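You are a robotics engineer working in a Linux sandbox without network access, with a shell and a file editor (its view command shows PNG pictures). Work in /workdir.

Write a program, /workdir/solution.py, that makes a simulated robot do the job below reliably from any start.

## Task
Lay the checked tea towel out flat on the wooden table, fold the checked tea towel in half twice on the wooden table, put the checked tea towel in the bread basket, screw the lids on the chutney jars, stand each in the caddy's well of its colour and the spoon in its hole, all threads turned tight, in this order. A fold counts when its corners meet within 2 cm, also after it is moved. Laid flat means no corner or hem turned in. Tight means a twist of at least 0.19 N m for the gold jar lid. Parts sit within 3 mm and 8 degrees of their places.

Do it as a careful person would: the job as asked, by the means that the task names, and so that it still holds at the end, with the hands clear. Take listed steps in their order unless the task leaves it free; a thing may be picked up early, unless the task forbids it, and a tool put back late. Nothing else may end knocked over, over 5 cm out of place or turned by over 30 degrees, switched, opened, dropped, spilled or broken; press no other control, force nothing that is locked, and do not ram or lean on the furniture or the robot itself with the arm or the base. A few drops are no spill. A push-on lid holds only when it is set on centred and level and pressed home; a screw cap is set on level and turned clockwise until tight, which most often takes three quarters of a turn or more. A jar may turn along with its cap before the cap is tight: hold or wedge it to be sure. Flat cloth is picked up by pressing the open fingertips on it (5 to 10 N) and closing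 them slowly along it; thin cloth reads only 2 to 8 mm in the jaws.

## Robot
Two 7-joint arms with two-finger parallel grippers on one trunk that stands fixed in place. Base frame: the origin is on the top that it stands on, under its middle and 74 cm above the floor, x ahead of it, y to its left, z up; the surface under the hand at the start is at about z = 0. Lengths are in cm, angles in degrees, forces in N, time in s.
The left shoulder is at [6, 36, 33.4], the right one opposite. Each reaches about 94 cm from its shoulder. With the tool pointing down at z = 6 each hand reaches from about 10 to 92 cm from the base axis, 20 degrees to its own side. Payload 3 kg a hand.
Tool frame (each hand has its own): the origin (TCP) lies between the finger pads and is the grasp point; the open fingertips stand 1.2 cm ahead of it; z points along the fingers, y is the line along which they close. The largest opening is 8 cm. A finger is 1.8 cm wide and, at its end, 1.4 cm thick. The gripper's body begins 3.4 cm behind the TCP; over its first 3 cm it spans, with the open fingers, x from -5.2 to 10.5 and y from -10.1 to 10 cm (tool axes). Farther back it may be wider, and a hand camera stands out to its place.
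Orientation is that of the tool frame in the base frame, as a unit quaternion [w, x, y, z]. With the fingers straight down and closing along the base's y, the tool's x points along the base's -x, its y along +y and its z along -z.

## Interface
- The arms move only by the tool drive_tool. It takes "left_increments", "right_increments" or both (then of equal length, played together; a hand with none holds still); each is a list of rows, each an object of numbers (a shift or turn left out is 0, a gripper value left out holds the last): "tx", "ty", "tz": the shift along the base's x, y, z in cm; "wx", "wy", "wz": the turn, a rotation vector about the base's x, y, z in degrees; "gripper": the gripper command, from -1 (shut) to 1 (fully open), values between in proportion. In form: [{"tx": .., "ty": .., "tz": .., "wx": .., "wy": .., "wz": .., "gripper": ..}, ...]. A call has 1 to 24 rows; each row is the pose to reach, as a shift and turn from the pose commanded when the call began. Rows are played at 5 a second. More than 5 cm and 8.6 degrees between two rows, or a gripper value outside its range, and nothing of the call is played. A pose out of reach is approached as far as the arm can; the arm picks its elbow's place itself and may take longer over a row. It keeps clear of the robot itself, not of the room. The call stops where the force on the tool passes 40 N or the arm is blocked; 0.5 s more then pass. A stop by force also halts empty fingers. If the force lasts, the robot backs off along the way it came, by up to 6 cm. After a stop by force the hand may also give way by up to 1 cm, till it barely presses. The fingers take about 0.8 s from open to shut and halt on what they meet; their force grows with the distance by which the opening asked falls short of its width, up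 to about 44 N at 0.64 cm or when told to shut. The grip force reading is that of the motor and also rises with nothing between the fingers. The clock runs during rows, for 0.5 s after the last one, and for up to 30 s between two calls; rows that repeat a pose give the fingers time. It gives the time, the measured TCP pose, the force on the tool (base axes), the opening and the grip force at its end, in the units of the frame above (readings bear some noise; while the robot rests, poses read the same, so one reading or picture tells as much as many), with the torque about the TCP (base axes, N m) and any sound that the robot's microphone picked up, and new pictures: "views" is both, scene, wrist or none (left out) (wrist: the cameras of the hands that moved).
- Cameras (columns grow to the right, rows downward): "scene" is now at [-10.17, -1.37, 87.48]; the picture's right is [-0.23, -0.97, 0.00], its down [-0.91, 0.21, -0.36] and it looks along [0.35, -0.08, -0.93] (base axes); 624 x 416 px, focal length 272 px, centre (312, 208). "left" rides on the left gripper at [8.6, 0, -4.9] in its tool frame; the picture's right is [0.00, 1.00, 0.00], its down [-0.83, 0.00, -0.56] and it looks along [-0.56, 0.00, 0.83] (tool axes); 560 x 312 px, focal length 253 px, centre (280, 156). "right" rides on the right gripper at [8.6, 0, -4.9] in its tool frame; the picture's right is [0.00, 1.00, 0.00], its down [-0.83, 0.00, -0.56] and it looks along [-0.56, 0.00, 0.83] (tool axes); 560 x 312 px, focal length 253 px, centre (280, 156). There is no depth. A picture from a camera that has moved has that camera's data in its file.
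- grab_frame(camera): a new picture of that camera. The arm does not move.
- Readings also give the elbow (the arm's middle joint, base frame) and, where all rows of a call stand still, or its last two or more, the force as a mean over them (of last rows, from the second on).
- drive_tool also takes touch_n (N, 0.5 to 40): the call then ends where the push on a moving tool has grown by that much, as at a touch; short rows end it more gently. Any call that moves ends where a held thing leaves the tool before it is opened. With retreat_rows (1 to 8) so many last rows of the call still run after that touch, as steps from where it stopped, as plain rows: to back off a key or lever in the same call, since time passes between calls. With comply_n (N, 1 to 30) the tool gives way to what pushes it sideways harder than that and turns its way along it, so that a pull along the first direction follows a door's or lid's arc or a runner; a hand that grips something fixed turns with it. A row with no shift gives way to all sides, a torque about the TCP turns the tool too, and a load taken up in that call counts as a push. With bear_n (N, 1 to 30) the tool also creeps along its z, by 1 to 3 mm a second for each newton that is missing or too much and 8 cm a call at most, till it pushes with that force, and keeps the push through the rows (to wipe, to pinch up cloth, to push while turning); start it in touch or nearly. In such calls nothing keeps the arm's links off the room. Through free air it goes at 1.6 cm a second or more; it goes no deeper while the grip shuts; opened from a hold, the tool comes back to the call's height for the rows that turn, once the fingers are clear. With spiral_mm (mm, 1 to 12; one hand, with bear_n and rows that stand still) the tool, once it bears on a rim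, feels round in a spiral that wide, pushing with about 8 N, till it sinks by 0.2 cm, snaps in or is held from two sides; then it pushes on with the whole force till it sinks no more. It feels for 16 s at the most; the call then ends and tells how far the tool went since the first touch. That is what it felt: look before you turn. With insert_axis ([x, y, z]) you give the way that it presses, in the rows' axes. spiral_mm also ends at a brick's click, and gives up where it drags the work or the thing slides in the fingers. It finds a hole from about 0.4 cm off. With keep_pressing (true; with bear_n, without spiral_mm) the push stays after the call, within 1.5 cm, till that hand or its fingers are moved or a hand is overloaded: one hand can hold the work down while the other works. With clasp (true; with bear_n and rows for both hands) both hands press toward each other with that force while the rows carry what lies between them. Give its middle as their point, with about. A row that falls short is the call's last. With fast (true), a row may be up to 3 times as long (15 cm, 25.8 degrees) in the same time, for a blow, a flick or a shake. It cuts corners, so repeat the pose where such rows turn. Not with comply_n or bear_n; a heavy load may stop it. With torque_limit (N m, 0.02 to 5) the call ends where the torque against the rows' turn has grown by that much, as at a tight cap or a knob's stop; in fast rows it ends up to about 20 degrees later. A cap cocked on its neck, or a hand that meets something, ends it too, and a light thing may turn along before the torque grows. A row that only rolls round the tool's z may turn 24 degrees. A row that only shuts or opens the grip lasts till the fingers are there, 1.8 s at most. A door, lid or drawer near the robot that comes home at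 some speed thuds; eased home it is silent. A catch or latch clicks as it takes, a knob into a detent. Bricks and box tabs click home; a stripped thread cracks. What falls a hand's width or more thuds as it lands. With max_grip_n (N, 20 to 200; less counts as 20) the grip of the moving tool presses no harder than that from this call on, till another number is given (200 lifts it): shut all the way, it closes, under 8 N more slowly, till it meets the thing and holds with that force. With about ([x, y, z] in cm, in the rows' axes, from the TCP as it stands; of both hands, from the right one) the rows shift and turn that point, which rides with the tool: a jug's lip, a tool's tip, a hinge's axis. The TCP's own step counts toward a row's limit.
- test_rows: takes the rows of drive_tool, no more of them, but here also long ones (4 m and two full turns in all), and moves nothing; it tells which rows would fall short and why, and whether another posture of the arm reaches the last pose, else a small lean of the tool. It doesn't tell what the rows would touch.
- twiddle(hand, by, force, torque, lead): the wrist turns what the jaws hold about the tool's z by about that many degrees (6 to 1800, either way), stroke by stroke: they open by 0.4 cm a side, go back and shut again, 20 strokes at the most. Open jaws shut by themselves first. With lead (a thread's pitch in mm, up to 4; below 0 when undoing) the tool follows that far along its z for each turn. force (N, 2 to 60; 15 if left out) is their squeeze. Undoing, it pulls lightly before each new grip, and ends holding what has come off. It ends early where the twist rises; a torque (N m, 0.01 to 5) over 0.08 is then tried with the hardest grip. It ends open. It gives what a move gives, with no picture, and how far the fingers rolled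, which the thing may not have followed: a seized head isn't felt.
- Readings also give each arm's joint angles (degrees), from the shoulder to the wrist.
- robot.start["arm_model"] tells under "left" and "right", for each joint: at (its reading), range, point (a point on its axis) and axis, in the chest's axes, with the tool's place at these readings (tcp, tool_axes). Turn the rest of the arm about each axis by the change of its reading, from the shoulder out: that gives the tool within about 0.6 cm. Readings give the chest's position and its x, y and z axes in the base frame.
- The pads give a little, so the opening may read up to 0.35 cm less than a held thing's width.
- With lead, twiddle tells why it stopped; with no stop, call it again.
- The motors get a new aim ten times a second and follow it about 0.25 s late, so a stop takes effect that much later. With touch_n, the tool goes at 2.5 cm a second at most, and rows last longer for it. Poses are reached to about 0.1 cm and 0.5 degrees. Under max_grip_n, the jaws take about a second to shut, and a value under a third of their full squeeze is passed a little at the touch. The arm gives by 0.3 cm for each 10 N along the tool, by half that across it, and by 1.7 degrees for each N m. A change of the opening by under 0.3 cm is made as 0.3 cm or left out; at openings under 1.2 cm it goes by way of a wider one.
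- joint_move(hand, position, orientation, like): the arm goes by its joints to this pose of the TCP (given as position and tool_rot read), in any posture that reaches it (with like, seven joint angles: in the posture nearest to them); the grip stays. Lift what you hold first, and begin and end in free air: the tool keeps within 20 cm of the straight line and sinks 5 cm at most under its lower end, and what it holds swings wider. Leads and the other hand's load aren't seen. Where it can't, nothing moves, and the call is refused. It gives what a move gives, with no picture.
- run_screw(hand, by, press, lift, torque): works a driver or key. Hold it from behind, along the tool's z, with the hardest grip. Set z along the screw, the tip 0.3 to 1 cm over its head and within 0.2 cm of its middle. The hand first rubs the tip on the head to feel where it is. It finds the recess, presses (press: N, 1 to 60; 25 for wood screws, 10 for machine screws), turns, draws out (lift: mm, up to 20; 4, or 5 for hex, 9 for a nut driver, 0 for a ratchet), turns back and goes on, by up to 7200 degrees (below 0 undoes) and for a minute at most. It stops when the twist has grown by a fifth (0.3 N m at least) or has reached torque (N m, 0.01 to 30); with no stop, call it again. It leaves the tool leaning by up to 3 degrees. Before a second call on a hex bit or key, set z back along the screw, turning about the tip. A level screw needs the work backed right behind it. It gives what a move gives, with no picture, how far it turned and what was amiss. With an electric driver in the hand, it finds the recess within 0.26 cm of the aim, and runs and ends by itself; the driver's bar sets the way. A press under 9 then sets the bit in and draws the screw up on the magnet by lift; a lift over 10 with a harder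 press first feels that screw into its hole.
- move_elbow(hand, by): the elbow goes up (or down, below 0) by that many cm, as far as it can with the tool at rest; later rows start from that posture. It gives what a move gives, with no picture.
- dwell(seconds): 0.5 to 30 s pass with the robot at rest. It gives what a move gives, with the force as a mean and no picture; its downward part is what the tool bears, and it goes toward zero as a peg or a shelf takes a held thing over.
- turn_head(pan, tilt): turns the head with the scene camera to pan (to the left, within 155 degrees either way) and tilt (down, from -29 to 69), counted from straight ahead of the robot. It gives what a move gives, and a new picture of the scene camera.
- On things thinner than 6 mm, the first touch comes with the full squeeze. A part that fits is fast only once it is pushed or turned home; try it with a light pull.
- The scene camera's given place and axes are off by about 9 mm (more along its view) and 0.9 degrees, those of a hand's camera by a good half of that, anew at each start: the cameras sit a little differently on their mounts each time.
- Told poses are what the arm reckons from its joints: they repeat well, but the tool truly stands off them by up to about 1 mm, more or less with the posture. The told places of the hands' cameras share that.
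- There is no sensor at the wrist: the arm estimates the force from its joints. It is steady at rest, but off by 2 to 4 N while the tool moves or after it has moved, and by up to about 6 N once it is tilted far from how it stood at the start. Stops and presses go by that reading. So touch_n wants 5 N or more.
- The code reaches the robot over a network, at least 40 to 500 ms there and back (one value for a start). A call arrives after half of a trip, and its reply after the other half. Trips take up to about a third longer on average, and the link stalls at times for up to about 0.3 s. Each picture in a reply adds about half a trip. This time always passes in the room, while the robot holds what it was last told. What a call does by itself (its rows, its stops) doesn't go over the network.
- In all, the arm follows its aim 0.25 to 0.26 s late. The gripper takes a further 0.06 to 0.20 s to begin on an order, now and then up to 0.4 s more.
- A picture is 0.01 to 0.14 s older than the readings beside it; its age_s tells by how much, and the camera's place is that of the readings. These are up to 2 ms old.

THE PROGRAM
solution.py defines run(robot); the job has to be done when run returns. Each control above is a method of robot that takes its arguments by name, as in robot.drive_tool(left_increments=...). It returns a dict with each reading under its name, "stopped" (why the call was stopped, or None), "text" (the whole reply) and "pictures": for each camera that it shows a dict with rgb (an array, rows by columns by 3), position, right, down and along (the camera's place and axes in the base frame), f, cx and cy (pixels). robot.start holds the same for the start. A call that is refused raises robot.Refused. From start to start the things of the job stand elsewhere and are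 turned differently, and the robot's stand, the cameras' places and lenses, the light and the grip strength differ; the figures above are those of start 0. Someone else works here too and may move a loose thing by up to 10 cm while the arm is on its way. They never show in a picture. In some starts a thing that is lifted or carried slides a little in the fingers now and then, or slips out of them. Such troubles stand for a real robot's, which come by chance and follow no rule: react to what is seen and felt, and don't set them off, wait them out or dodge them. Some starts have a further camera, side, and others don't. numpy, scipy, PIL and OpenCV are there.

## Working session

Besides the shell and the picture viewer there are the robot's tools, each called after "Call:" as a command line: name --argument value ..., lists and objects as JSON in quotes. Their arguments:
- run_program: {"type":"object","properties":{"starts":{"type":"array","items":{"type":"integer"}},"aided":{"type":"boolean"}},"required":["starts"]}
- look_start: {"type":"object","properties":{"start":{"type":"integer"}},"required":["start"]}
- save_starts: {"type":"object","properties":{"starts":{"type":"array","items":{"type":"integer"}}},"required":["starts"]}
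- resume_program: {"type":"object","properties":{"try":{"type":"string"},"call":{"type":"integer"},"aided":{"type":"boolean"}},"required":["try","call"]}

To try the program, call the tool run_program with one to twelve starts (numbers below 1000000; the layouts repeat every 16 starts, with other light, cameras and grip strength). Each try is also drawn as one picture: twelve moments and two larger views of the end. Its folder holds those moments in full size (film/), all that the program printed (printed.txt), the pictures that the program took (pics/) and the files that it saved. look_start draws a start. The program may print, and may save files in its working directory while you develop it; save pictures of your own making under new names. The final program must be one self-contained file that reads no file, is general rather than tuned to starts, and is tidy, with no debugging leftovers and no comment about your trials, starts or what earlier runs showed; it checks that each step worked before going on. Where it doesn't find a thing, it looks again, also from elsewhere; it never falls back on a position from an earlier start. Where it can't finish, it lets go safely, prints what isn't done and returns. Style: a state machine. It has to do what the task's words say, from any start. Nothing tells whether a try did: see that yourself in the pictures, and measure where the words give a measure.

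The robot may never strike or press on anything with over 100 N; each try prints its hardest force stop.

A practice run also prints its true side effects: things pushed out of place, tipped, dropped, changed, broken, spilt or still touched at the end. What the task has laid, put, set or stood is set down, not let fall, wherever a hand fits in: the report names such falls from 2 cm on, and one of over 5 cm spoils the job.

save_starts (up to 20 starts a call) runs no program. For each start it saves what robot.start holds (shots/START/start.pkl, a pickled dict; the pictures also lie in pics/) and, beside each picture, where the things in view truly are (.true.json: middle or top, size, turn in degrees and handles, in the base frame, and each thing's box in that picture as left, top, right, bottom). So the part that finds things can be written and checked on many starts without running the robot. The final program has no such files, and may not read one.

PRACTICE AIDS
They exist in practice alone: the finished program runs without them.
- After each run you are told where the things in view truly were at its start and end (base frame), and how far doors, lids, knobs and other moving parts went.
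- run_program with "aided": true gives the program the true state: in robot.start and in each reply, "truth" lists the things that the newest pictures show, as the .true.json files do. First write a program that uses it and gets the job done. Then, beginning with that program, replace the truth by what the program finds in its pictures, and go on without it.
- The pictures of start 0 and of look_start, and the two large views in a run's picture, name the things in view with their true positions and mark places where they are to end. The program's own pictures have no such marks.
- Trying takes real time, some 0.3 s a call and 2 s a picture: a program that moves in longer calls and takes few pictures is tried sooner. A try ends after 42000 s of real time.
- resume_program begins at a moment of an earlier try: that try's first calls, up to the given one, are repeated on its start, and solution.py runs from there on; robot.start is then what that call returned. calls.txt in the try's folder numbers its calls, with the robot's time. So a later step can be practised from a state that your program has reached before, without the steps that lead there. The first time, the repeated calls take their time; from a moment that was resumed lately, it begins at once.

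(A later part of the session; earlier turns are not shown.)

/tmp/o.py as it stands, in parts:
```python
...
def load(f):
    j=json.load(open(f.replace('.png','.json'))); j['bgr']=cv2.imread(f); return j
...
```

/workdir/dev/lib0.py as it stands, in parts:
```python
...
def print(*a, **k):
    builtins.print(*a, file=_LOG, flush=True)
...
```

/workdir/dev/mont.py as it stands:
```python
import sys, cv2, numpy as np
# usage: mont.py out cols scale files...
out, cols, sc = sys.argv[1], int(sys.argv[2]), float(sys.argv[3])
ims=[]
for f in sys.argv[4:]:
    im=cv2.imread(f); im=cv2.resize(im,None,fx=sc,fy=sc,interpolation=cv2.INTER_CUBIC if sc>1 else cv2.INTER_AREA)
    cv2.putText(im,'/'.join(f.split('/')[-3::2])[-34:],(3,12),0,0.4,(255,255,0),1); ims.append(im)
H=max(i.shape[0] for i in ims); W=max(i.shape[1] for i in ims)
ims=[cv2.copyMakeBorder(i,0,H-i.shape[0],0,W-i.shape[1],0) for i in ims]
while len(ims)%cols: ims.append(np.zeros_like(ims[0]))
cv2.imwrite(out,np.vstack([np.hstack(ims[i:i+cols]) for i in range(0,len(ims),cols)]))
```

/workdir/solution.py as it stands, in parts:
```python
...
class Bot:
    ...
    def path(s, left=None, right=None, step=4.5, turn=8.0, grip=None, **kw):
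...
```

View /workdir/start0/pics/000_scene.png

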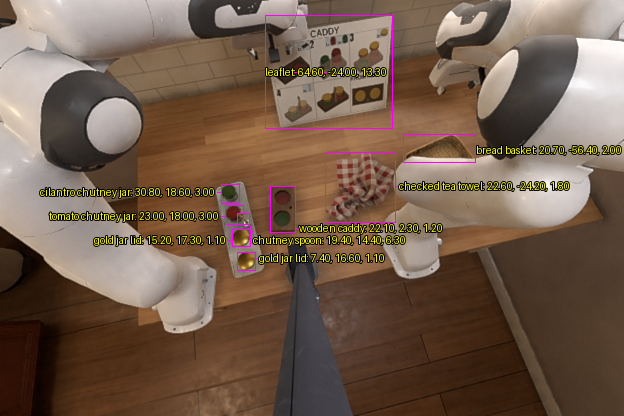

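```bash
cd /workdir; ls runs/034_start9 runs/034_start9/pics | head -50; python3 dev/mont.py /tmp/m.png 2 1 $(ls runs/034_start9/pics/*right.png runs/034_start9/pics/*left.png | tail -6); cat dev/t22.py dev/t23.py dev/t27.py; cat dev/kin.py
```

```text
runs/034_start9:
calls.txt
film
film.png
log.txt
pics
printed.txt
solution.py

runs/034_start9/pics:
000_left.json
000_left.png
000_right.json
000_right.png
000_scene.json
000_scene.png
002_right.json
002_right.png
004_right.json
004_right.png
005_right.json
005_right.png
006_right.json
006_right.png
008_right.json
008_right.png
009_right.json
009_right.png
def things(b):
    T={}
    for t in b.truth: T.setdefault(t['name'],[]).append(t)
    return T
def st(b,h,tag):
    L=b.last; print(tag,'t',L['time_s'],L[h+'_position'],'F',L[h+'_ft_force'],'T',L[h+'_torque'],'w',L[h+'_width'],'g',L[h+'_gripper_force'],'j',L[h+'_joint angles'],L['stopped'])
def tr(b):
    print([(t['name'][:8],t.get('centre'),t.get('yaw'),t.get('tilt'),{k:t[k] for k in t if k not in('name','centre','yaw','tilt','box','size','foot_top_z')}) for t in b.truth if any(w in t['name'] for w in('jar','spoon','dish'))])
def run(robot):
    b=Bot(robot); T=things(b)
    sp=V(*T['chutney spoon'][0]['centre']); ya=T['chutney spoon'][0]['yaw']
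    H=down(ya,-40); ax=H.apply([0,0,1]); g=V(sp[0],sp[1],8.3)
    b.path(left=[([40,5,30],down(-45,-20)),(g-ax*5+V(0,0,8),H),(g-ax*5,H)],grip=3,views='wrist'); st(b,'left','pre')
    b.one('left',g,H,step=1.5,views='wrist'); b.grip('left',0,n=1,max_grip_n=25,views='wrist'); st(b,'left','spoon')
    b.rel('left',[0,0,4],step=1); b.path(left=[(g+V(0,0,14),H),([45,25,30],H),([45,45,30],down(-90,-40))],views='wrist'); st(b,'left','away')
    lid=V(*min((t['centre'] for t in T['gold jar lid']),key=lambda c:-c[0])); jar=V(*T['cilantro chutney jar'][0]['centre'])
    R=down(45)
    b.path(right=[([40,-20,30],down(0)),([*lid[:2],18],R),([*lid[:2],6],R)],grip=7,views='wrist'); st(b,'right','above')
    b.one('right',[*lid[:2],1.8],R,step=1.5); st(b,'right','down')
    b.grip('right',0,n=1,max_grip_n=30,views='wrist'); st(b,'right','lid')
    R=down(90)
    b.path(right=[([*lid[:2],9],down(45)),([*jar[:2],9],R)],views='wrist'); st(b,'right','over'); tr(b)
    b.one('right',[*jar[:2],5],R,step=.3,touch_n=6,views='wrist'); st(b,'right','touch'); tr(b)
    for k in range(3):
        o=b.call('twiddle',hand='right',by=240,force=25,torque=0.3,lead=3); print(o['text'][:900]); st(b,'right','tw'); b.pic('right'); tr(b)
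    b.rel('right',[0,0,8],views='wrist'); tr(b)
def run(robot):
    b=Bot(robot); b.pic('scene')
    lid=V(15.5,17.5); jar=V(31.1,17.5)
    R=down(150)
    b.path(right=[([40,-20,30],down(0)),([*lid[:2],18],R),([*lid[:2],7.5],R)],grip=6.4,views='wrist'); st(b,'right','above')
    b.one('right',[*lid[:2],2.1],R,step=1,touch_n=6); st(b,'right','down')
    b.grip('right',0,n=1,max_grip_n=30,views='wrist'); st(b,'right','lid')
    R=down(60)
    b.path(right=[([*lid[:2],9],down(150)),([*jar[:2],9],R)],views='wrist'); st(b,'right','over'); tr(b)
    b.one('right',[*jar[:2],5],R,step=.3,touch_n=6,views='wrist'); st(b,'right','touch'); tr(b)
    for k in range(3):
        o=b.call('twiddle',hand='right',by=240,force=25,torque=0.3,lead=3); print(o['text'][o['text'].index('stops so far'):]); st(b,'right','tw'); b.pic('right'); tr(b)
    b.rel('right',[0,0,8],views='wrist'); tr(b)
def run(robot):
    b=Bot(robot)
    def cyc(tag,n=4,**k):
        r=[]
        for i in range(n):
            for s in (-1,1):
                o=b.call('drive_tool',right_increments=[dict(wz=s*5*(j+1)) for j in range(4)],**k); r.append((o['right_torque'][2],o['right_ft_force'][2]))
        r=np.array(r); print(tag,'cw',r[::2,0],'ccw',r[1::2,0],'half diff',round((r[::2,0].mean()-r[1::2,0].mean())/2,3),'F',r[:,1].mean().round(1))
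    def lims(tag,**k):
        for lim in (0.2,0.25,0.3,0.35,0.4,0.5):
            res=[]
            for s in (-1,1):
                b.call('drive_tool',right_increments=[dict(wz=0)]*20,**k)
                o=b.call('drive_tool',right_increments=[dict(wz=s*4*(j+1)) for j in range(4)],torque_limit=lim,**k); res.append((o['stopped'] or '')[:17])
            print(tag,lim,res)
    R=down(90); jar=V(31.1,17.5)
    b.path(right=[([40,-20,30],down(0)),([*jar,18],R),([*jar,9],R)],grip=6.4)
    b.one('right',[*jar,4.3],R,step=1,touch_n=6); cyc('air')
    b.grip('right',0,n=1); st(b,'right','jar')
    b.call('drive_tool',right_increments=[dict(wz=0)]*6,bear_n=30); cyc('tray30',bear_n=30); lims('tray',bear_n=30)
    b.call('drive_tool',right_increments=[dict(tz=1.0),dict(tz=3)]); b.one('right',[42,10,7],R); b.one('right',[42,10,3],R,step=.4,touch_n=6)
    b.call('drive_tool',right_increments=[dict(wz=0)]*6,bear_n=30); cyc('wood30',bear_n=30); lims('wood',bear_n=30)
import numpy as np, pickle
from scipy.spatial.transform import Rotation as Rot
from scipy.optimize import least_squares
st=pickle.load(open('/workdir/shots/0/start.pkl','rb'))
AM=st['arm_model']; CH=np.array([0,0,33.4])
def rotm(a,t):
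    K=np.array([[0,-a[2],a[1]],[a[2],0,-a[0]],[-a[1],a[0],0]]); return np.eye(3)+np.sin(t)*K+(1-np.cos(t))*K@K
def fk(h,q):
    m=AM[h]; R=np.eye(3); t=np.zeros(3); pts=[]; axs=[]
    for i in range(7):
        a=np.array(m['axis'][i]); a=a/np.linalg.norm(a); p=np.array(m['point'][i])
        pts.append(R@p+t+CH); axs.append(R@a)
        Ri=rotm(a,np.radians(q[i]-m['at'][i]))
        t=R@(p-Ri@p)+t; R=R@Ri
    return R@np.array(m['tcp'])+t+CH, R@np.array(m['tool_axes']).T, np.array(pts), np.array(axs)
def ik(h,p,R,q0,margin=3,w=0.002):
    rg=np.array(AM[h]['range']); lo=rg[:,0]+margin; hi=rg[:,1]-margin
    q0=np.clip(q0,lo+.01,hi-.01)
    def f(q):
        pp,RR,_,_=fk(h,q)
        return np.r_[pp-p, 20*Rot.from_matrix(RR@R.T).as_rotvec(), w*(q-q0)]
    r=least_squares(f,q0,bounds=(lo,hi))
    return r.x, np.linalg.norm(r.fun[:6])
def down(yaw=0.0, lean=0.0, roll=0.0):
    return (Rot.from_euler('z', yaw, degrees=True) * Rot.from_euler('y', -lean, degrees=True) * Rot.from_euler('x', roll, degrees=True)* Rot.from_quat([0, 1, 0, 0]))
if __name__=='__main__':
    print(fk('left',[45.3, -32.5, 14.5, 170.9, 23.4, 50.0, 40.3])[:3])
    print(fk('right',[-22.3, -98.8, 72.8, 173.7, 76.3, 91.7, -16.0])[:3])
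    for z in (1,6,12,20,30,40):
        s=''
        for r in (16,20,22,24,26,28,30,32,34,70,75,80):
            q,e=ik('right',np.array([6+r,-36,z]),down().as_matrix(),np.array([0,10,0,150,0,30,0.]))
            s+=f' r{r}:{e:.1f}({q[1]:.0f},{q[3]:.0f},{q[4]:.0f})'
        print(z,s)
```

View /tmp/m.png

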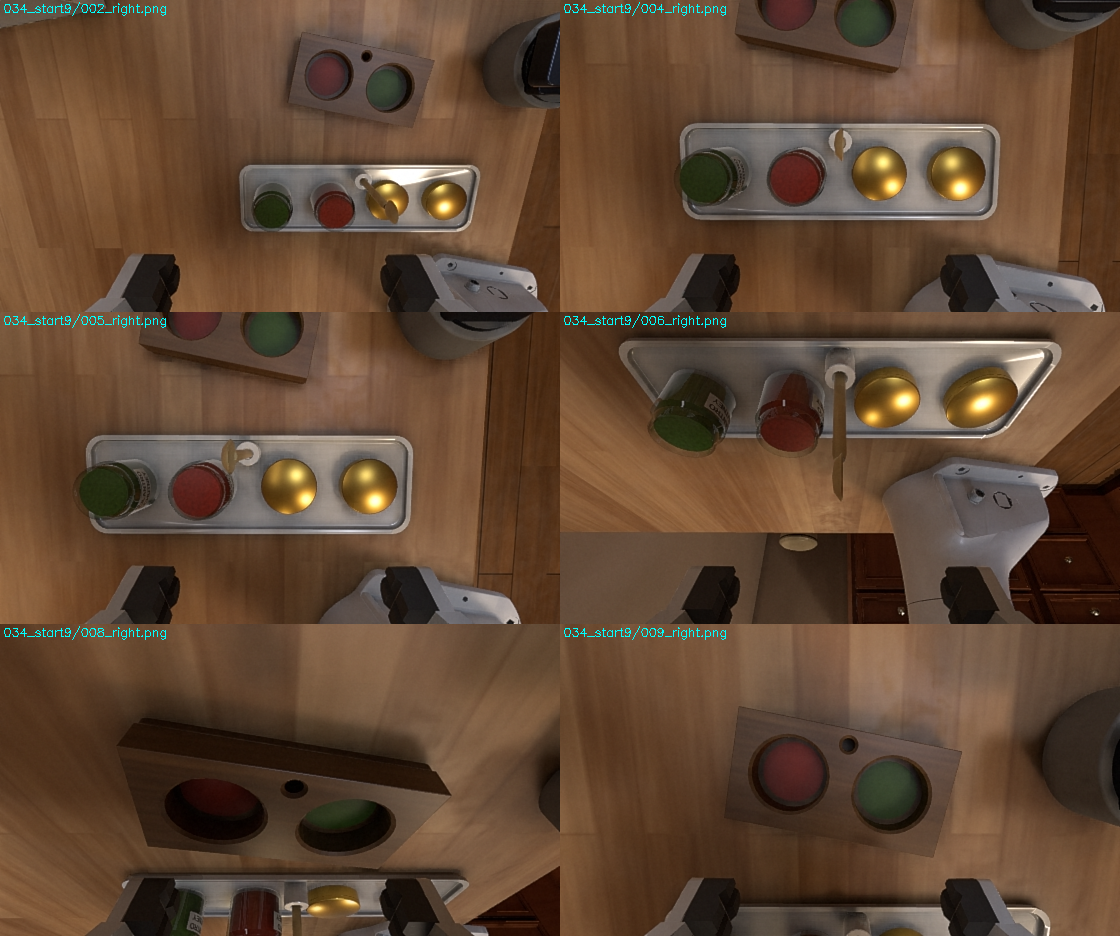

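```bash
cd /workdir; cat runs/*/log.txt runs/*/printed.txt 2>/dev/null | grep -aoE "(STOP .{0,160}|\] [a-z][a-z ]{12,}.{0,120})" | sed -E 's/[0-9.]+/N/g' | sort | uniq -c | sort -rn | head -20; head -5 runs/043_start9/calls.txt | cut -c1-300; python3 - <<'E'
import pickle,json
s=pickle.load(open('/workdir/shots/0/start.pkl','rb'))
print(s.keys()); print(s['text'][:1800])
import glob
for f in glob.glob('/workdir/shots/0/pics/*scene*.true.json'):
    print(open(f).read()[:2500])
E
```

```text
     13 STOP stopped in row N (right hand): the force on the tool passed its limit at N N (the readings are from after the stop); the commanded pose is now the me
      6 STOP stopped in row N (right hand): the force on the tool changed by as much as was asked; the commanded pose now lies on the row's line, as far along as t
      5 STOP stopped in row N (right hand): the force on the tool changed by as much as was asked; the commanded pose now lies on the row's line, as far along as 
      4 STOP stopped in row N (left hand): the force on the tool changed by as much as was asked; the commanded pose now lies on the row's line, as far along as t
      3 ] the jaws are shut, and hold nothing
      3 ] stopped in row N (right hand): the torque grew by the amount asked; the commanded pose is now the measured one
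      3 STOP stopped in row N (left hand): the held thing left the tool; the commanded pose is now the measured one
      2 ] stopped in row N (right hand): the force on the tool changed by as much as was asked; the commanded pose now lies on the row's line, a
      2 STOP stopped in row N (right hand): the held thing left the tool; the commanded pose is now the measured one
      2 STOP stopped in row N (right hand): the force on the tool passed its limit at N N (the readings are from after the stop); the commanded pose is now the m
      2 STOP stopped in row N (right hand): the force on the tool passed its limit at N N (the readings are from after the stop) (hand on the other arm); the comm
      2 STOP stopped in row N (left hand): the force on the tool passed its limit at N N (the readings are from after the stop) (hand on the other arm); the comma
      2 STOP stopped in row N (left hand): the force on the tool changed by as much as was asked; the commanded pose now lies on the row's line, as far along as th
      1 ] stopped in row N (right hand): the force on the tool passed its limit at N N (the readings are from after the stop); the commanded pos
      1 ] stopped in row N (right hand): the force on the tool passed its limit at N N (the readings are from after the stop) (hand on the othe
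      1 ] stopped in row N (right hand): the force on the tool changed by as much as was asked; the commanded pose now lies on the row's line, as
      1 ] stopped in row N (left hand): the force on the tool changed by as much as was asked (hand on the other arm); the commanded pose now lie
      1 ] degrees about the base axes)', 'truth': [{'name': 'checked tea towel', 'centre': [N, -N, N], 'corners': [[N, -N, N], [N, -N, 
      1 ] degrees about the base axes)', 'right hand would fall short': 'row N, N (row N: joint N, N at its end (N is at the shoulder); short by N cm and 
      1 STOP stopped in row N (right hand): the force on the tool passed its limit at N N (the readings are from after the stop); the commanded pose is now the 
1 3.8 s drive_tool
2 5.3 s drive_tool
3 6.8 s drive_tool
4 8.2 s drive_tool
5 11.8 s drive_tool
dict_keys(['stopped', 'text', 'time_s', 'left_position', 'left_tool_rot', 'left_ft_force', 'left_torque', 'left_width', 'left_gripper_force', 'left_joint angles', 'left_elbow', 'right_position', 'right_tool_rot', 'right_ft_force', 'right_torque', 'right_width', 'right_gripper_force', 'right_joint angles', 'right_elbow', 'chest position', 'chest axes', 'head pan, tilt', 'pictures', 'arm_model'])
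time_s: 0.0
left_position: [57.15, -4.31, 31.3]
left_tool_rot: [0.0, 0.0, 1.0, 0.0]
left_ft_force: [0.0, 0.0, 0.0]
left_torque: [0.0, 0.0, 0.0]
left_width: 8.0
left_gripper_force: 0.0
left_joint angles: [34.4, 18.9, 4.5, 96.0, -1.6, 65.1, 39.2]
left_elbow: [20.5, 25.31, 60.6]
right_position: [38.83, -54.85, 25.78]
right_tool_rot: [0.0, 0.0, 1.0, 0.0]
right_ft_force: [0.0, 0.0, 0.0]
right_torque: [0.0, 0.0, 0.0]
right_width: 8.0
right_gripper_force: 0.2
right_joint angles: [-31.4, -23.9, 1.5, 155.2, 0.9, 48.7, -30.5]
right_elbow: [1.59, -33.1, 65.61]
chest position: [-0.01, -0.0, 33.4]
chest axes: [[1.0, 0.0004, 0.0], [-0.0004, 1.0, 0.0], [0.0, 0.0, 1.0]]
head pan, tilt: [-13.2, 69.2]
{"time_s": 0.0, "things": [{"name": "checked tea towel", "centre": [22.6, -24.2, 1.8], "corners": [[16.7, -30.6, 1.6], [27.2, -39.4, 1.0], [36.9, -20.6, 0.1], [18.7, -11.8, 0.1]], "top_z": 6.3, "own_corners": [[19.6, -16.6, 0.1], [14.1, -22.2, 2.0], [29.0, -35.4, 0.3], [36.9, -20.6, 0.1]], "lies_open": 0.31, "box": [325, 152, 395, 222]}, {"name": "wooden table", "top": [36.9, -26.2, 0.0], "size": [153.4, 82.0], "yaw": -90.0}, {"name": "wooden caddy", "centre": [22.1, 2.3, 1.2], "size": [8.0, 15.6, 2.4], "yaw": -101.0, "tilt": 0, "foot_top_z": [0.0, 2.4], "box": [270, 186, 295, 232]}, {"name": "cilantro chutney jar", "centre": [30.8, 18.6, 3.0], "size": [5.2, 5.2, 5.2], "yaw": -85.0, "tilt": 0, "foot_top_z": [0.4, 5.6], "box": [221, 184, 239, 203]}, {"name": "tomato chutney jar", "centre": [23.0, 18.0, 3.0], "size": [5.2, 5.2, 5.2], "yaw": -85.0, "tilt": 0, "foot_top_z": [0.4, 5.6], "box": [225, 205, 243, 224]}, {"name": "chutney spoon", "centre": [19.4, 14.4, 6.3], "size": [2.1, 0.8, 11.9], "yaw": -85.0, "tilt": 0, "foot_top_z": [0.4, 12.3], "box": [237, 213, 249, 224]}, {"name": "gold jar lid",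 "centre": [15.2, 17.3, 1.1], "size": [5.4, 5.4, 1.4], "yaw": -85.0, "tilt": 0, "foot_top_z": [0.4, 1.8], "box": [232, 229, 250, 246]}, {"name": "gold jar lid", "centre": [7.4, 16.6, 1.1], "size": [5.4, 5.4, 1.4], "yaw": -85.0, "tilt": 0, "foot_top_z": [0.4, 1.8], "box": [237, 252, 255, 270]}, {"name": "bread basket", "centre": [20.7, -56.4, 2.0], "size": [23.0, 28.0, 4.0], "yaw": -77.0, "tilt": 0, "foot_top_z": [0.0, 4.0], "box": [403, 134, 475, 162]}, {"name": "leaflet", "centre": [64.6, -24.0, 13.3], "size": [42.0, 19.3, 26.5], "yaw": -90.0, "tilt": 0, "foot_top_z": [0.0, 26.5], "box": [265, 15, 392, 128]}]}
```

```bash
mkdir -p /workdir/src; cd /workdir; cat > src/a_base.py <<'E'
"""Folds the tea towel into the bread basket, closes the chutney jars and fills the caddy.

Lengths are in cm, angles in degrees and forces in N, all in the base frame. A pose is
[x, y, z, yaw, lean, roll]: with the last three at zero the fingers point down and close along y;
lean tips them toward the heading `yaw` (away from the hand camera), roll toward `yaw` + 90.
"""
import itertools
import math

import cv2
import numpy as np
from scipy import ndimage
from scipy.optimize import least_squares
from scipy.spatial.transform import Rotation

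HANDS = ("left", "right")
SHOULDER = {"left": np.array([6.0, 36.0]), "right": np.array([6.0, -36.0])}
MID_YAW = {"left": -45.0, "right": 45.0}  # middle of the wrist's range, counted from the arm's heading
YAW_RANGE = 158.0
MAX_ROWS = 24
ROW_KEYS = ("tx", "ty", "tz", "wx", "wy", "wz")


class Setback(Exception):
    """A step did not work as planned; the state machine looks again and repeats it."""


# ---------------------------------------------------------------- geometry

def vec(*values):
    return np.array(values, float)


def norm(v):
    return float(np.linalg.norm(v))


def unit(v):
    return np.asarray(v, float) / max(norm(v), 1e-9)


def heading(v):
    return math.degrees(math.atan2(v[1], v[0]))


def toward(angle):
    return vec(math.cos(math.radians(angle)), math.sin(math.radians(angle)))


def left_of(v):
    return vec(-v[1], v[0])


def nearest_turn(angle, wanted, period=360.0):
    """The angle, changed by whole periods, that lies nearest to `wanted`."""
    return (angle - wanted + period / 2) % period - period / 2 + wanted


def pose(xy, z, yaw=0.0, lean=0.0, roll=0.0):
    return vec(xy[0], xy[1], z, yaw, lean, roll)


def shifted(p, xy=(0.0, 0.0), z=0.0, yaw=0.0):
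    return p + pose(xy, z, yaw)


def at_height(p, z):
    return pose(p, z, *p[3:])


def rotation(p):
    return Rotation.from_euler("ZXY", [p[3], p[5], 180.0 - p[4]], degrees=True)


def mid_yaw(hand, xy):
    """The yaw at which the wrist stands in the middle of its range over this place."""
    return heading(np.asarray(xy[:2]) - SHOULDER[hand]) + MID_YAW[hand]


def gripper_value(opening):
    return float(np.clip(opening / 4.0 - 1.0, -1.0, 1.0))


# ---------------------------------------------------------------- motion

class Arms:
    """Moves the hands through poses and keeps the newest readings."""

    def __init__(self, robot):
        self.robot = robot
        self.reading = robot.start

    def call(self, name, **arguments):
        try:
            reply = getattr(self.robot, name)(**arguments)
        except self.robot.Refused as refusal:
            raise Setback(f"{name} was refused: {refusal}") from refusal
        if "left_position" in reply:
            self.reading = reply
        return reply

    def rotation(self, hand):
        w, x, y, z = self.reading[hand + "_tool_rot"]
        return Rotation.from_quat([x, y, z, w])

    def pose(self, hand):
        position = self.reading[hand + "_position"]
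        yaw, roll, pitch = self.rotation(hand).as_euler("ZXY", degrees=True)
        return vec(*position, nearest_turn(yaw, mid_yaw(hand, position)), nearest_turn(180.0 - pitch, 0.0), roll)

    def width(self, hand):
        return self.reading[hand + "_width"]

    def force(self, hand):
        return np.array(self.reading[hand + "_ft_force"], float)

    def stopped_by(self, words):
        return words in (self.reading["stopped"] or "")

    def play(self, rows, **options):
        """Plays raw rows, given for each hand; tells whether all of them were played."""
        increments = {hand + "_increments": list(hand_rows) for hand, hand_rows in rows.items()}
        return not self.call("drive_tool", **increments, **options)["stopped"]

    @staticmethod
    def row(start, end, opening=None):
        turn = (rotation(end) * rotation(start).inv()).as_rotvec(degrees=True)
        row = dict(zip(ROW_KEYS, map(float, np.r_[end[:3] - start[:3], turn])))
        if opening is not None:
            row["gripper"] = gripper_value(opening)
        return row

    def _steps(self, paths, step):
        """Cuts the hands' paths into equally many poses that are short enough for a row each."""
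        steps = {hand: [self.pose(hand)] for hand in paths}
        for goals in zip(*paths.values()):
            changes = [goal - steps[hand][-1] for hand, goal in zip(paths, goals)]
            count = math.ceil(max(max(norm(c[:3]) / step, np.abs(c[3:]).sum() / 8.3, 1e-3) for c in changes))
            for hand, change in zip(paths, changes):
                start = steps[hand][-1]
                steps[hand] += [start + change * i / count for i in range(1, count + 1)]
        return steps

    def move(self, step=4.5, opening=None, touch_n=None, max_grip_n=None, **paths):
        """Moves each named hand to a pose or through a list of poses.

        Returns True on arrival and False where `touch_n` ended the move; any other stop is a setback.
        """
        paths = {hand: np.atleast_2d(np.array(path, float)) for hand, path in paths.items()}
        options = {key: value for key, value in (("touch_n", touch_n), ("max_grip_n", max_grip_n)) if value}
        steps = self._steps(paths, step)
        for first in range(0, len(next(iter(steps.values()))) - 1, MAX_ROWS):
            chunk = {hand: poses[first:first + MAX_ROWS + 1] for hand, poses in steps.items()}
            rows = {hand: [self.row(poses[0], p, opening) for p in poses[1:]] for hand, poses in chunk.items()}
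            if not self.play(rows, **options):
                if touch_n and self.stopped_by("as was asked"):
                    return False
                raise Setback(self.reading["stopped"].split(";")[0])
            for hand, poses in chunk.items():
                now = self.pose(hand)
                if norm(now[:3] - poses[-1][:3]) > 1.5 or (rotation(now) * rotation(poses[-1]).inv()).magnitude() > 0.15:
                    raise Setback(f"the {hand} hand fell short of {np.round(poses[-1], 1).tolist()}")
        return True

    def lift(self, hand, z, **options):
        """Raises the hand straight up to this height, if it is lower."""
        if self.pose(hand)[2] < z - 0.2:
            self.move(**{hand: at_height(self.pose(hand), z)}, **options)

    def grip(self, hands, opening, **options):
        hands = [hands] if isinstance(hands, str) else hands
        self.play({hand: [{"gripper": gripper_value(opening)}] * 2 for hand in hands}, **options)

    def reaches(self, hand, path):
        """Tells whether the hand can follow this path from where it is."""
        start = self.pose(hand)
        corners = [start] + list(np.atleast_2d(np.array(path, float)))
        poses = []
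        for a, b in zip(corners, corners[1:]):
            count = math.ceil(max(np.abs(b - a)[3:].sum() / 60.0, 1e-3))
            poses += [a + (b - a) * i / count for i in range(1, count + 1)]
        reply = self.robot.test_rows(**{hand + "_increments": [self.row(start, p) for p in poses]})
        return hand + " hand would fall short" not in reply
E
cat > dev/dbg.py <<'E'


# ---- dev only
import builtins, time, json, pickle
_LOG = open('log.txt', 'a')
def log(*a): builtins.print(*a, file=_LOG, flush=True)
np.set_printoptions(precision=2, suppress=True, linewidth=200)
TRUTH = {}
_T0 = time.time()
_call = Arms.call
def _traced(self, name, **kw):
    out = _call(self, name, **kw)
    if out.get('truth'): TRUTH['now'] = out['truth']; TRUTH.setdefault('all', []).append((out.get('time_s'), out['truth']))
    if out.get('stopped') and 'as was asked' not in out['stopped']: log('  STOP', out['time_s'], out['stopped'][:140])
    return out
Arms.call = _traced
def true(name):
    return [t for t in TRUTH.get('now', []) if name in t['name']]
def st(a, h, tag):
    L = a.reading; log(tag, 't', L['time_s'], a.pose(h), 'F', L[h + '_ft_force'], 'Tz', L[h + '_torque'][2], 'w', L[h + '_width'], 'g', L[h + '_gripper_force'], 'j', [round(x) for x in L[h + '_joint angles']])
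def variant():
    f = '/workdir/dev/variant.txt'; k = int(open(f).read()); open(f, 'w').write(str(k + 1)); log('variant', k); return k
E
python3 - <<'E'
import json,glob,numpy as np
for s in range(16):
    T={}
    for f in glob.glob(f'/workdir/shots/{s}/pics/*.true.json'):
        for t in json.load(open(f))['things']:
            T.setdefault(t['name'],set()).add((tuple(t.get('centre',[0,0])[:2]),t.get('yaw')))
    print(s,[(k[:5],sorted(v)) for k,v in sorted(T.items()) if k[:5] in('woode','cilan','tomat','gold ','bread') and 'table' not in k].__repr__().replace(' ','').replace("'",''))
E
```

```text
0 [(bread,[((20.7,-56.4),-77.0)]),(cilan,[((30.8,18.6),-85.0)]),(gold,[((7.4,16.6),-85.0),((15.2,17.3),-85.0)]),(tomat,[((23.0,18.0),-85.0)]),(woode,[((22.1,2.3),-101.0)])]
1 [(bread,[((16.4,-58.5),-92.0)]),(cilan,[((30.9,18.0),-93.0)]),(gold,[((7.6,19.4),-93.0),((15.4,18.9),-93.0)]),(tomat,[((23.2,18.5),-93.0)]),(woode,[((23.9,1.7),-74.0)])]
2 [(bread,[((0,0),-86.0),((21.6,-57.0),-86.0)]),(cilan,[((31.1,20.7),-82.0)]),(gold,[((7.9,17.4),-82.0),((15.6,18.5),-82.0)]),(tomat,[((23.4,19.6),-82.0)]),(woode,[((20.5,4.9),-80.0)])]
3 [(bread,[((21.6,-57.3),-91.0)]),(cilan,[((31.0,18.0),-86.0)]),(gold,[((7.7,16.5),-86.0),((15.4,17.0),-86.0)]),(tomat,[((23.2,17.5),-86.0)]),(woode,[((20.5,2.7),-87.0)])]
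4 [(bread,[((0,0),-84.0),((20.5,-56.4),-84.0)]),(cilan,[((30.8,17.1),-97.0)]),(gold,[((7.6,20.1),-97.0),((15.3,19.1),-97.0)]),(tomat,[((23.0,18.1),-97.0)]),(woode,[((23.6,2.9),-89.0)])]
5 [(bread,[((17.9,-57.8),-83.0)]),(cilan,[((31.1,17.5),-90.0)]),(gold,[((7.7,17.5),-90.0),((15.5,17.5),-90.0)]),(tomat,[((23.3,17.5),-90.0)]),(woode,[((19.7,2.0),-118.0)])]
6 [(bread,[((0,0),-87.0),((22.2,-57.5),-87.0)]),(cilan,[((31.3,18.7),-92.0)]),(gold,[((7.9,19.3),-92.0),((15.7,19.1),-92.0)]),(tomat,[((23.5,18.9),-92.0)]),(woode,[((20.6,4.2),-80.0)])]
7 [(bread,[((0,0),-86.0),((18.5,-58.3),-86.0)]),(cilan,[((30.9,20.2),-84.0)]),(gold,[((7.7,17.6),-84.0),((15.4,18.5),-84.0)]),(tomat,[((23.2,19.4),-84.0)]),(woode,[((18.1,4.0),-104.0)])]
8 [(bread,[((0,0),-90.0),((20.0,-59.3),-90.0)]),(cilan,[((31.3,21.7),-84.0)]),(gold,[((8.0,19.3),-84.0),((15.7,20.1),-84.0)]),(tomat,[((23.5,20.9),-84.0)]),(woode,[((23.3,1.8),-78.0)])]
9 [(bread,[((21.0,-57.7),-86.0)]),(cilan,[((31.1,17.5),-90.0)]),(gold,[((7.7,17.5),-90.0),((15.5,17.5),-90.0)]),(tomat,[((23.3,17.5),-90.0)]),(woode,[((20.8,2.0),-101.0)])]
10 [(bread,[((21.6,-58.2),-94.0)]),(cilan,[((31.3,16.7),-95.0)]),(gold,[((8.0,18.6),-95.0),((15.7,18.0),-95.0)]),(tomat,[((23.5,17.3),-95.0)]),(woode,[((24.1,3.7),-100.0)])]
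11 [(bread,[((20.9,-57.5),-90.0)]),(cilan,[((31.3,18.0),-89.0)]),(gold,[((7.9,17.8),-89.0),((15.7,17.9),-89.0)]),(tomat,[((23.5,18.0),-89.0)]),(woode,[((23.4,5.2),-102.0)])]
12 [(bread,[((22.8,-56.3),-83.0)]),(cilan,[((31.1,17.5),-90.0)]),(gold,[((7.7,17.5),-90.0),((15.5,17.5),-90.0)]),(tomat,[((23.3,17.5),-90.0)]),(woode,[((22.7,3.1),-76.0)])]
13 [(bread,[((0,0),-92.0),((20.9,-58.8),-92.0)]),(cilan,[((30.9,23.8),-78.0)]),(gold,[((8.0,18.9),-78.0),((15.7,20.6),-78.0)]),(tomat,[((23.3,22.2),-78.0)]),(woode,[((21.2,2.3),-99.0)])]
14 [(bread,[((19.6,-56.9),-84.0)]),(cilan,[((31.3,21.0),-84.0)]),(gold,[((8.0,18.7),-84.0),((15.8,19.5),-84.0)]),(tomat,[((23.6,20.3),-84.0)]),(woode,[((21.1,2.8),-120.0)])]
15 [(bread,[((20.7,-57.3),-81.0)]),(cilan,[((31.1,17.5),-90.0)]),(gold,[((7.7,17.5),-90.0),((15.5,17.5),-90.0)]),(tomat,[((23.3,17.5),-90.0)]),(woode,[((20.0,4.3),-101.0)])]
```

```bash
cd /workdir; cat > dev/j1.py <<'E'
CAMERA_MOUNT = vec(8.6, 0.0, -4.9)
def view_pose(xy, height, yaw, lean=-30.0):
    p = pose(xy, height, yaw, lean)
    p[:3] -= rotation(p).apply(CAMERA_MOUNT)
    return p
def hand_points(opening):
    pts = [(x, s * (opening / 2 + t), z) for s in (-1, 1) for x in (-0.9, 0.9) for z, thick in ((1.2, 1.4), (-1.0, 2.0), (-3.4, 2.8)) for t in (0, thick)]
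    pts += [(x, y, z) for x in (-3.2, 0, 3.2) for y in np.linspace(-10.2, 10.2, 11) for z in (-3.4, -10)]
    pts += [(-5.4, y, -4.3) for y in (-2, 0, 2)] + [(x, y, -4.7) for x in (5.5, 8, 10.9) for y in (-1.8, 1.8)]
    return np.array(pts)
def clearance(p, opening, obstacles):
    pts = rotation(p).apply(hand_points(opening)) + p[:3]
    o = np.array(obstacles)
    side = np.linalg.norm(pts[:, None, :2] - o[None, :, :2], axis=2) - o[:, 2]
    return float(np.maximum(side, pts[:, None, 2] - o[:, 3]).min())
FIXED = [(6, 36, 12.0, 60), (6, -36, 12.0, 60), (0, 0, 9.0, 90)]
PARK = {'left': pose((45, 48), 30, -45), 'right': pose((38, -35), 30, 45)}
def look(a, h, xy, height, yaw, lean=-30):
    a.move(**{h: view_pose(xy, height, yaw, lean)}); a.call('grab_frame', camera=h)
def near(name, xy):
    c = true(name)
    if not c: log('NOT SEEN', name); raise Setback('not seen')
    t = min(c, key=lambda t: norm(vec(*t['centre'][:2]) - xy)); p = vec(*t['centre'][:2])
    if norm(p - xy) > .5: log('MOVED', name, xy, t)
    return p, t
def brief(tag):
    log(tag, [(t['name'][:4], t.get('centre'), t.get('yaw'), t.get('tilt')) for t in TRUTH['now'] if any(w in t['name'] for w in ('jar', 'spoon', 'caddy'))])
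def best_yaw(xy, z, opening, obstacles, prefer):
    mid = mid_yaw('right', xy); ys = np.arange(mid - 140, mid + 140, 5)
    sc = [min(clearance(pose(xy, z, y), opening, obstacles + FIXED), 1.5) - abs(y - prefer) / 300 for y in ys]
    k = int(np.argmax(sc)); log('yaw', ys[k].round(), 'clear', round(clearance(pose(xy, z, ys[k]), opening, obstacles + FIXED), 2)); return ys[k]
def stroke(a, by, press, tag):
    n = math.ceil(by / 40); out = []
    for k in range(n):
        a.play({'right': [dict(wz=-by / n * (i + 1) / 4) for i in range(4)]}, bear_n=press)
        L = a.reading; out.append((L['right_position'][2], L['right_torque'][2]))
        if L['stopped']: break
    log(tag, out, a.pose('right'), L['right_ft_force'])
    a.play({'right': [dict(tz=z) for z in (.4, .8, 1.0)]})
def run(robot):
    a = Arms(robot); TRUTH['now'] = robot.start['truth']
    try: job(a)
    except Setback as e: log('SETBACK', e); st(a, 'left', 'l'); st(a, 'right', 'r')
    log('end', a.reading['time_s'], round(time.time() - _T0))
    pickle.dump(TRUTH.get('all'), open('truth.pkl', 'wb'))
def job(a):
    C = vec(*true('caddy')[0]['centre'][:2])
    a.move(left=[pose((45, 10), 32, -20), PARK['left']], right=PARK['right'])
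    for h, s in (('right', 1), ('left', -1)):
        a.move(**{h: pose((35, -10 * s), 30, 60 * s)})
        look(a, h, (22, 10), 38, 90 * s)
        look(a, h, C + vec(3, 0), 23, 120 * s); look(a, h, C + vec(0, 4), 30, 50 * s, -15); look(a, h, C, 22, -10 * s, -35)
        a.move(**{h: [pose((35, -10 * s), 30, 30 * s), PARK[h]]})
    look(a, 'left', (20, 13), 30, -90); brief('survey')
    lids = sorted([vec(*t['centre'][:2]) for t in true('lid')], key=lambda p: -p[0])
    jars = {n: vec(*true(n)[0]['centre'][:2]) for n in ('cilantro', 'tomato')}
    sp = vec(*true('spoon')[0]['centre'][:2]); ya = true('spoon')[0]['yaw']
    look(a, 'left', sp + vec(3, 0), 25, ya); sp, t = near('spoon', sp)
    g = pose(sp, 8.3, ya, -40); back = g.copy(); back[:3] -= 5 * rotation(g).apply([0, 0, 1])
    a.move(left=[shifted(back, z=6), back], opening=3); a.call('grab_frame', camera='left'); near('spoon', sp)
    a.move(left=g, step=1.5, touch_n=8); a.grip('left', 0, max_grip_n=25, views='wrist'); st(a, 'left', 'spoon')
    a.move(left=shifted(g, z=4), step=1); a.move(left=[shifted(g, z=10), pose((40, 25), 20, ya, -40), pose((45, 48), 20, ya, -40)]); a.call('grab_frame', camera='left'); brief('spoon away')
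    a.move(right=pose((32, -10), 28, 70))
    for name in jars:
        lid = lids.pop(0)
        look(a, 'right', lid + vec(0, -2), 22, 90); lid, t = near('lid', lid)
        obs = [(*p, 2.7, 6.1) for p in jars.values()] + [(*p, 2.7, 1.8) for p in lids] + [(*sp, 1.2, 2.6)]
        y = best_yaw(lid, 2.0, 6.4, obs, 110)
        a.move(right=[pose(lid, 14, y), pose(lid, 8, y)], opening=6.4); a.call('grab_frame', camera='right'); near('lid', lid)
        a.move(right=pose(lid, 1.9, y), step=1, touch_n=6); a.grip('right', 0, max_grip_n=200); st(a, 'right', 'lid'); zg = a.pose('right')[2]
        a.lift('right', 10, step=2)
        look(a, 'right', jars[name], 22, 90); jar, t = near(name, jars[name]); jars[name] = jar
        mid = mid_yaw('right', jar)
        a.move(right=pose(jar, 11, mid + 100)); a.move(right=pose(jar, zg + 5.6, mid + 100)); a.call('grab_frame', camera='right'); brief('over')
        a.move(right=pose(jar, zg + 3.8, mid + 100), step=.3, touch_n=6); st(a, 'right', 'touch'); log('rise', a.pose('right')[2] - zg)
        stroke(a, 200, 20, 's1'); a.grip('right', 6.6)
        for k in range(2):
            a.lift('right', 11); look(a, 'right', jar, 20, 90); jar, t = near(name, jar); jars[name] = jar
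            l = near('lid', jar)[1]; log('  lid', l['centre'], l['tilt'], 'rel', nearest_turn(l['yaw'] - t['yaw'], 0), 'jar', t['yaw'])
            a.move(right=pose(jar, 10, mid + 130)); a.move(right=pose(jar, 5.5, mid + 130), step=1, touch_n=6); a.grip('right', 0)
            stroke(a, 240 if k == 0 else 120, 30, 's%d' % (k + 2)); a.grip('right', 6.6)
        a.lift('right', 11); look(a, 'right', jar, 20, 90); jar, t = near(name, jar); jars[name] = jar
        l = near('lid', jar)[1]; log('  LID', l['centre'], l['tilt'], 'rel', nearest_turn(l['yaw'] - t['yaw'], 0), 'jar', t['yaw'])
    for name, s in (('cilantro', -1), ('tomato', 1)):
        look(a, 'right', C, 22, 90); C, t = near('caddy', C); cy = t['yaw']; well = C + s * 3.73 * toward(cy + 90)
        look(a, 'right', jars[name], 22, 90); jar, t = near(name, jars[name])
        y = nearest_turn(cy + 90, 180, 180)
        for yy in (y - 60, y):
            a.move(right=pose(jar, 10, yy), opening=6.6); a.move(right=pose(jar, 5.5, yy), step=1, touch_n=6); a.grip('right', 0)
            if yy != y: a.grip('right', 6.6); a.lift('right', 8)
        a.lift('right', 9.5, step=2); a.move(right=pose(well, 9.5, y), step=3); a.move(right=pose(well, 8.2, y)); a.call('grab_frame', camera='right'); brief('above well')
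        a.move(right=pose(well, 4.5, y), step=.4, touch_n=6); st(a, 'right', 'well')
        if a.pose('right')[2] > 6.5:
            a.play({'right': [dict(tz=0)] * 3}, bear_n=12, spiral_mm=5); st(a, 'right', 'spiral')
            a.play({'right': [dict(tz=.3)]})
        a.grip('right', 6.6); a.lift('right', 12)
    look(a, 'right', C, 22, 90); brief('jars in'); C, t = near('caddy', C); cy = t['yaw']; hole = C + 2.92 * toward(cy)
    a.move(right=[pose((32, -10), 28, 70), PARK['right']])
    a.move(left=[pose((40, 25), 20, cy, -40), pose(hole, 17, cy, -40), pose(hole, 11.3, cy, -40)]); a.call('grab_frame', camera='left'); brief('over hole')
    a.move(left=pose(hole, 7.5, cy, -40), step=.3, touch_n=6); st(a, 'left', 'hole'); a.call('grab_frame', camera='left'); brief('touch')
    if a.pose('left')[2] > 9.3:
        a.play({'left': [dict(tz=0)] * 3}, bear_n=8, spiral_mm=6, insert_axis=[0, 0, -1]); st(a, 'left', 'spiral')
    a.grip('left', 3); g = a.pose('left'); g[:3] -= 5 * rotation(g).apply([0, 0, 1]); a.move(left=[g, shifted(g, z=8)])
    look(a, 'left', C, 28, -90); brief('done'); log('hole', hole)
E
cat src/a_base.py dev/dbg.py dev/j1.py > solution.py
```

```text
(no output)
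```

Call:
run_program --starts '[2,13]' --aided true

```text
start 2: the program ran to its end; ended at 5 s after 3 calls; force stops 0; side effects: none; picture: runs/044_start2/film.png
truly, at the start (base frame, cm): checked tea towel middle [22.6, -24.2, 1.8], its own corners [[19.6, -16.6, 0.1], [14.1, -22.2, 2.0], [29.0, -35.4, 0.3], [36.9, -20.6, 0.1]], 31% lying open; wooden table top [36.9, -26.2, 0.0], turned -90.0 degrees; bread basket top [21.6, -57.0, 0.5], turned -86.0 degrees; wooden caddy middle [20.5, 4.9, 1.2], turned -80.0 degrees; cilantro chutney jar middle [31.1, 20.7, 3.0], turned -82.0 degrees; tomato chutney jar middle [23.4, 19.6, 3.0], turned -82.0 degrees; chutney spoon middle [19.9, 15.9, 6.3], turned -82.0 degrees; gold jar lid middle [15.6, 18.5, 1.1], turned -82.0 degrees; gold jar lid middle [7.9, 17.4, 1.1], turned -82.0 degrees; leaflet middle [62.4, -21.5, 13.3], turned -91.0 degrees; bread basket middle [21.6, -57.0, 2.0], turned -86.0 degrees
truly, at the end (base frame, cm): checked tea towel middle [22.6, -24.2, 1.8], its own corners [[19.6, -16.6, 0.1], [14.1, -22.2, 2.0], [29.0, -35.4, 0.3], [36.9, -20.6, 0.1]], 31% lying open; wooden table top [36.9, -26.2, 0.0], turned -90.0 degrees; bread basket top [21.6, -57.0, 0.5], turned -86.0 degrees; wooden caddy middle [20.5, 4.9, 1.2], turned -80.0 degrees; cilantro chutney jar middle [31.1, 20.7, 3.0], turned -82.0 degrees; tomato chutney jar middle [23.4, 19.6, 3.0], turned -82.0 degrees; chutney spoon middle [19.9, 15.9, 6.3], turned -82.0 degrees; gold jar lid middle [15.6, 18.5, 1.1], turned -82.0 degrees; gold jar lid middle [7.9, 17.4, 1.1], turned -82.0 degrees; narrow dish middle [19.5, 19.1, 1.3], turned -82.0 degrees; leaflet middle [62.4, -21.5, 13.3], turned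 -91.0 degrees

start 13: the program ran to its end; ended at 6 s after 3 calls; force stops 0; side effects: none; picture: runs/044_start13/film.png
truly, at the start (base frame, cm): checked tea towel middle [22.6, -24.2, 1.8], its own corners [[19.6, -16.6, 0.1], [14.1, -22.2, 2.0], [29.0, -35.4, 0.3], [36.9, -20.6, 0.1]], 31% lying open; wooden table top [36.9, -26.2, 0.0], turned -90.0 degrees; bread basket top [20.9, -58.8, 0.5], turned -92.0 degrees; wooden caddy middle [21.2, 2.3, 1.2], turned -99.0 degrees; cilantro chutney jar middle [30.9, 23.8, 3.0], turned -78.0 degrees; tomato chutney jar middle [23.3, 22.2, 3.0], turned -78.0 degrees; chutney spoon middle [20.2, 18.2, 6.3], turned -78.0 degrees; gold jar lid middle [15.7, 20.6, 1.1], turned -78.0 degrees; gold jar lid middle [8.0, 18.9, 1.1], turned -78.0 degrees; leaflet middle [62.4, -24.8, 13.3], turned -96.0 degrees; bread basket middle [20.9, -58.8, 2.0], turned -92.0 degrees
truly, at the end (base frame, cm): checked tea towel middle [22.6, -24.2, 1.8], its own corners [[19.6, -16.6, 0.1], [14.1, -22.2, 2.0], [29.0, -35.4, 0.3], [36.9, -20.6, 0.1]], 31% lying open; wooden table top [36.9, -26.2, 0.0], turned -90.0 degrees; bread basket top [20.9, -58.8, 0.5], turned -92.0 degrees; wooden caddy middle [21.2, 2.3, 1.2], turned -99.0 degrees; cilantro chutney jar middle [30.9, 23.8, 3.0], turned -78.0 degrees; tomato chutney jar middle [23.3, 22.2, 3.0], turned -78.0 degrees; chutney spoon middle [20.2, 18.2, 6.3], turned -78.0 degrees; gold jar lid middle [15.7, 20.6, 1.1], turned -78.0 degrees; gold jar lid middle [8.0, 18.9, 1.1], turned -78.0 degrees; narrow dish middle [19.5, 21.4, 1.3], turned -78.0 degrees; leaflet middle [62.4, -24.8, 13.3], turned -96.0 degrees
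```

```bash
cd /workdir; cat runs/044_start*/log.txt
```

```text
SETBACK the right hand fell short of [22.0, 15.0, 29.5, 90.0, -30.0, 0.0]
l t 6.2 [ 45.07   9.91  32.   -20.04  -0.02   0.11] F [-1.0, 0.7, 1.3] Tz 0.03 w 8.0 g 0.0 j [31, -12, 2, 134, 0, 58, 13]
r t 6.2 [32.03 -4.27 29.9  66.88 -6.74 -0.22] F [-0.2, -2.0, -0.4] Tz -0.05 w 8.0 g 0.2 j [13, -22, 37, 142, 12, 64, -26]
end 6.2 4
SETBACK the right hand fell short of [22.0, 15.0, 29.5, 90.0, -30.0, 0.0]
l t 4.5 [ 44.95  10.02  31.92 -20.15   0.07   0.25] F [-0.1, -2.4, -1.3] Tz -0.04 w 8.0 g 0.0 j [32, -13, 2, 135, 0, 58, 14]
r t 4.5 [31.98 -4.24 29.85 67.03 -6.87  0.01] F [0.7, -3.3, 0.0] Tz -0.02 w 8.0 g 0.1 j [48, -18, 3, 142, -1, 63, -15]
end 4.5 3
```

```bash
cd /workdir; python3 - <<'E'
s=open('src/a_base.py').read()
s=s.replace("""        for goals in zip(*paths.values()):
""","""        for index in range(max(len(path) for path in paths.values())):
            goals = [path[min(index, len(path) - 1)] for path in paths.values()]
""")
open('src/a_base.py','w').write(s)
E
cat src/a_base.py dev/dbg.py dev/j1.py > solution.py
```

```text
(no output)
```

Call:
run_program --starts '[2,13]' --aided true

```text
start 2: the program ran to its end; ended at 55 s after 34 calls; force stops 0; side effects: chutney spoon is still touched; picture: runs/045_start2/film.png
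truly, at the start (base frame, cm): checked tea towel middle [22.6, -24.2, 1.8], its own corners [[19.6, -16.6, 0.1], [14.1, -22.2, 2.0], [29.0, -35.4, 0.3], [36.9, -20.6, 0.1]], 31% lying open; wooden table top [36.9, -26.2, 0.0], turned -90.0 degrees; bread basket top [21.6, -57.0, 0.5], turned -86.0 degrees; wooden caddy middle [20.5, 4.9, 1.2], turned -80.0 degrees; cilantro chutney jar middle [31.1, 20.7, 3.0], turned -82.0 degrees; tomato chutney jar middle [23.4, 19.6, 3.0], turned -82.0 degrees; chutney spoon middle [19.9, 15.9, 6.3], turned -82.0 degrees; gold jar lid middle [15.6, 18.5, 1.1], turned -82.0 degrees; gold jar lid middle [7.9, 17.4, 1.1], turned -82.0 degrees; leaflet middle [62.4, -21.5, 13.3], turned -91.0 degrees; bread basket middle [21.6, -57.0, 2.0], turned -86.0 degrees
truly, at the end (base frame, cm): checked tea towel middle [22.6, -24.2, 1.8], its own corners [[19.6, -16.6, 0.1], [14.1, -22.2, 2.0], [29.0, -35.4, 0.3], [36.9, -20.6, 0.1]], 31% lying open; wooden table top [36.9, -26.2, 0.0], turned -90.0 degrees; bread basket top [21.6, -57.0, 0.5], turned -86.0 degrees; wooden caddy middle [20.5, 4.9, 1.2], turned -80.0 degrees; cilantro chutney jar middle [31.1, 20.7, 3.0], turned -82.0 degrees; tomato chutney jar middle [23.4, 19.6, 3.0], turned -82.0 degrees; chutney spoon middle [45.1, 48.1, 18.1], turned -82.0 degrees; gold jar lid middle [15.6, 18.5, 1.1], turned -82.0 degrees; gold jar lid middle [7.9, 17.4, 1.1], turned -82.0 degrees; narrow dish middle [19.5, 19.1, 1.3], turned -82.0 degrees

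start 13: the program ran to its end; ended at 62 s after 34 calls; force stops 0; side effects: chutney spoon is still touched; picture: runs/045_start13/film.png
truly, at the start (base frame, cm): checked tea towel middle [22.6, -24.2, 1.8], its own corners [[19.6, -16.6, 0.1], [14.1, -22.2, 2.0], [29.0, -35.4, 0.3], [36.9, -20.6, 0.1]], 31% lying open; wooden table top [36.9, -26.2, 0.0], turned -90.0 degrees; bread basket top [20.9, -58.8, 0.5], turned -92.0 degrees; wooden caddy middle [21.2, 2.3, 1.2], turned -99.0 degrees; cilantro chutney jar middle [30.9, 23.8, 3.0], turned -78.0 degrees; tomato chutney jar middle [23.3, 22.2, 3.0], turned -78.0 degrees; chutney spoon middle [20.2, 18.2, 6.3], turned -78.0 degrees; gold jar lid middle [15.7, 20.6, 1.1], turned -78.0 degrees; gold jar lid middle [8.0, 18.9, 1.1], turned -78.0 degrees; leaflet middle [62.4, -24.8, 13.3], turned -96.0 degrees; bread basket middle [20.9, -58.8, 2.0], turned -92.0 degrees
truly, at the end (base frame, cm): checked tea towel middle [22.6, -24.2, 1.8], its own corners [[19.6, -16.6, 0.1], [14.1, -22.2, 2.0], [29.0, -35.4, 0.3], [36.9, -20.6, 0.1]], 31% lying open; wooden table top [36.9, -26.2, 0.0], turned -90.0 degrees; bread basket top [20.9, -58.8, 0.5], turned -92.0 degrees; wooden caddy middle [21.2, 2.3, 1.2], turned -99.0 degrees; cilantro chutney jar middle [30.9, 23.8, 3.0], turned -78.0 degrees; tomato chutney jar middle [23.3, 22.2, 3.0], turned -78.0 degrees; chutney spoon middle [44.9, 48.0, 18.1], turned -76.0 degrees; gold jar lid middle [15.7, 20.6, 1.1], turned -78.0 degrees; gold jar lid middle [8.1, 18.9, 1.1], turned -78.0 degrees; narrow dish middle [19.5, 21.4, 1.3], turned -78.0 degrees
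```

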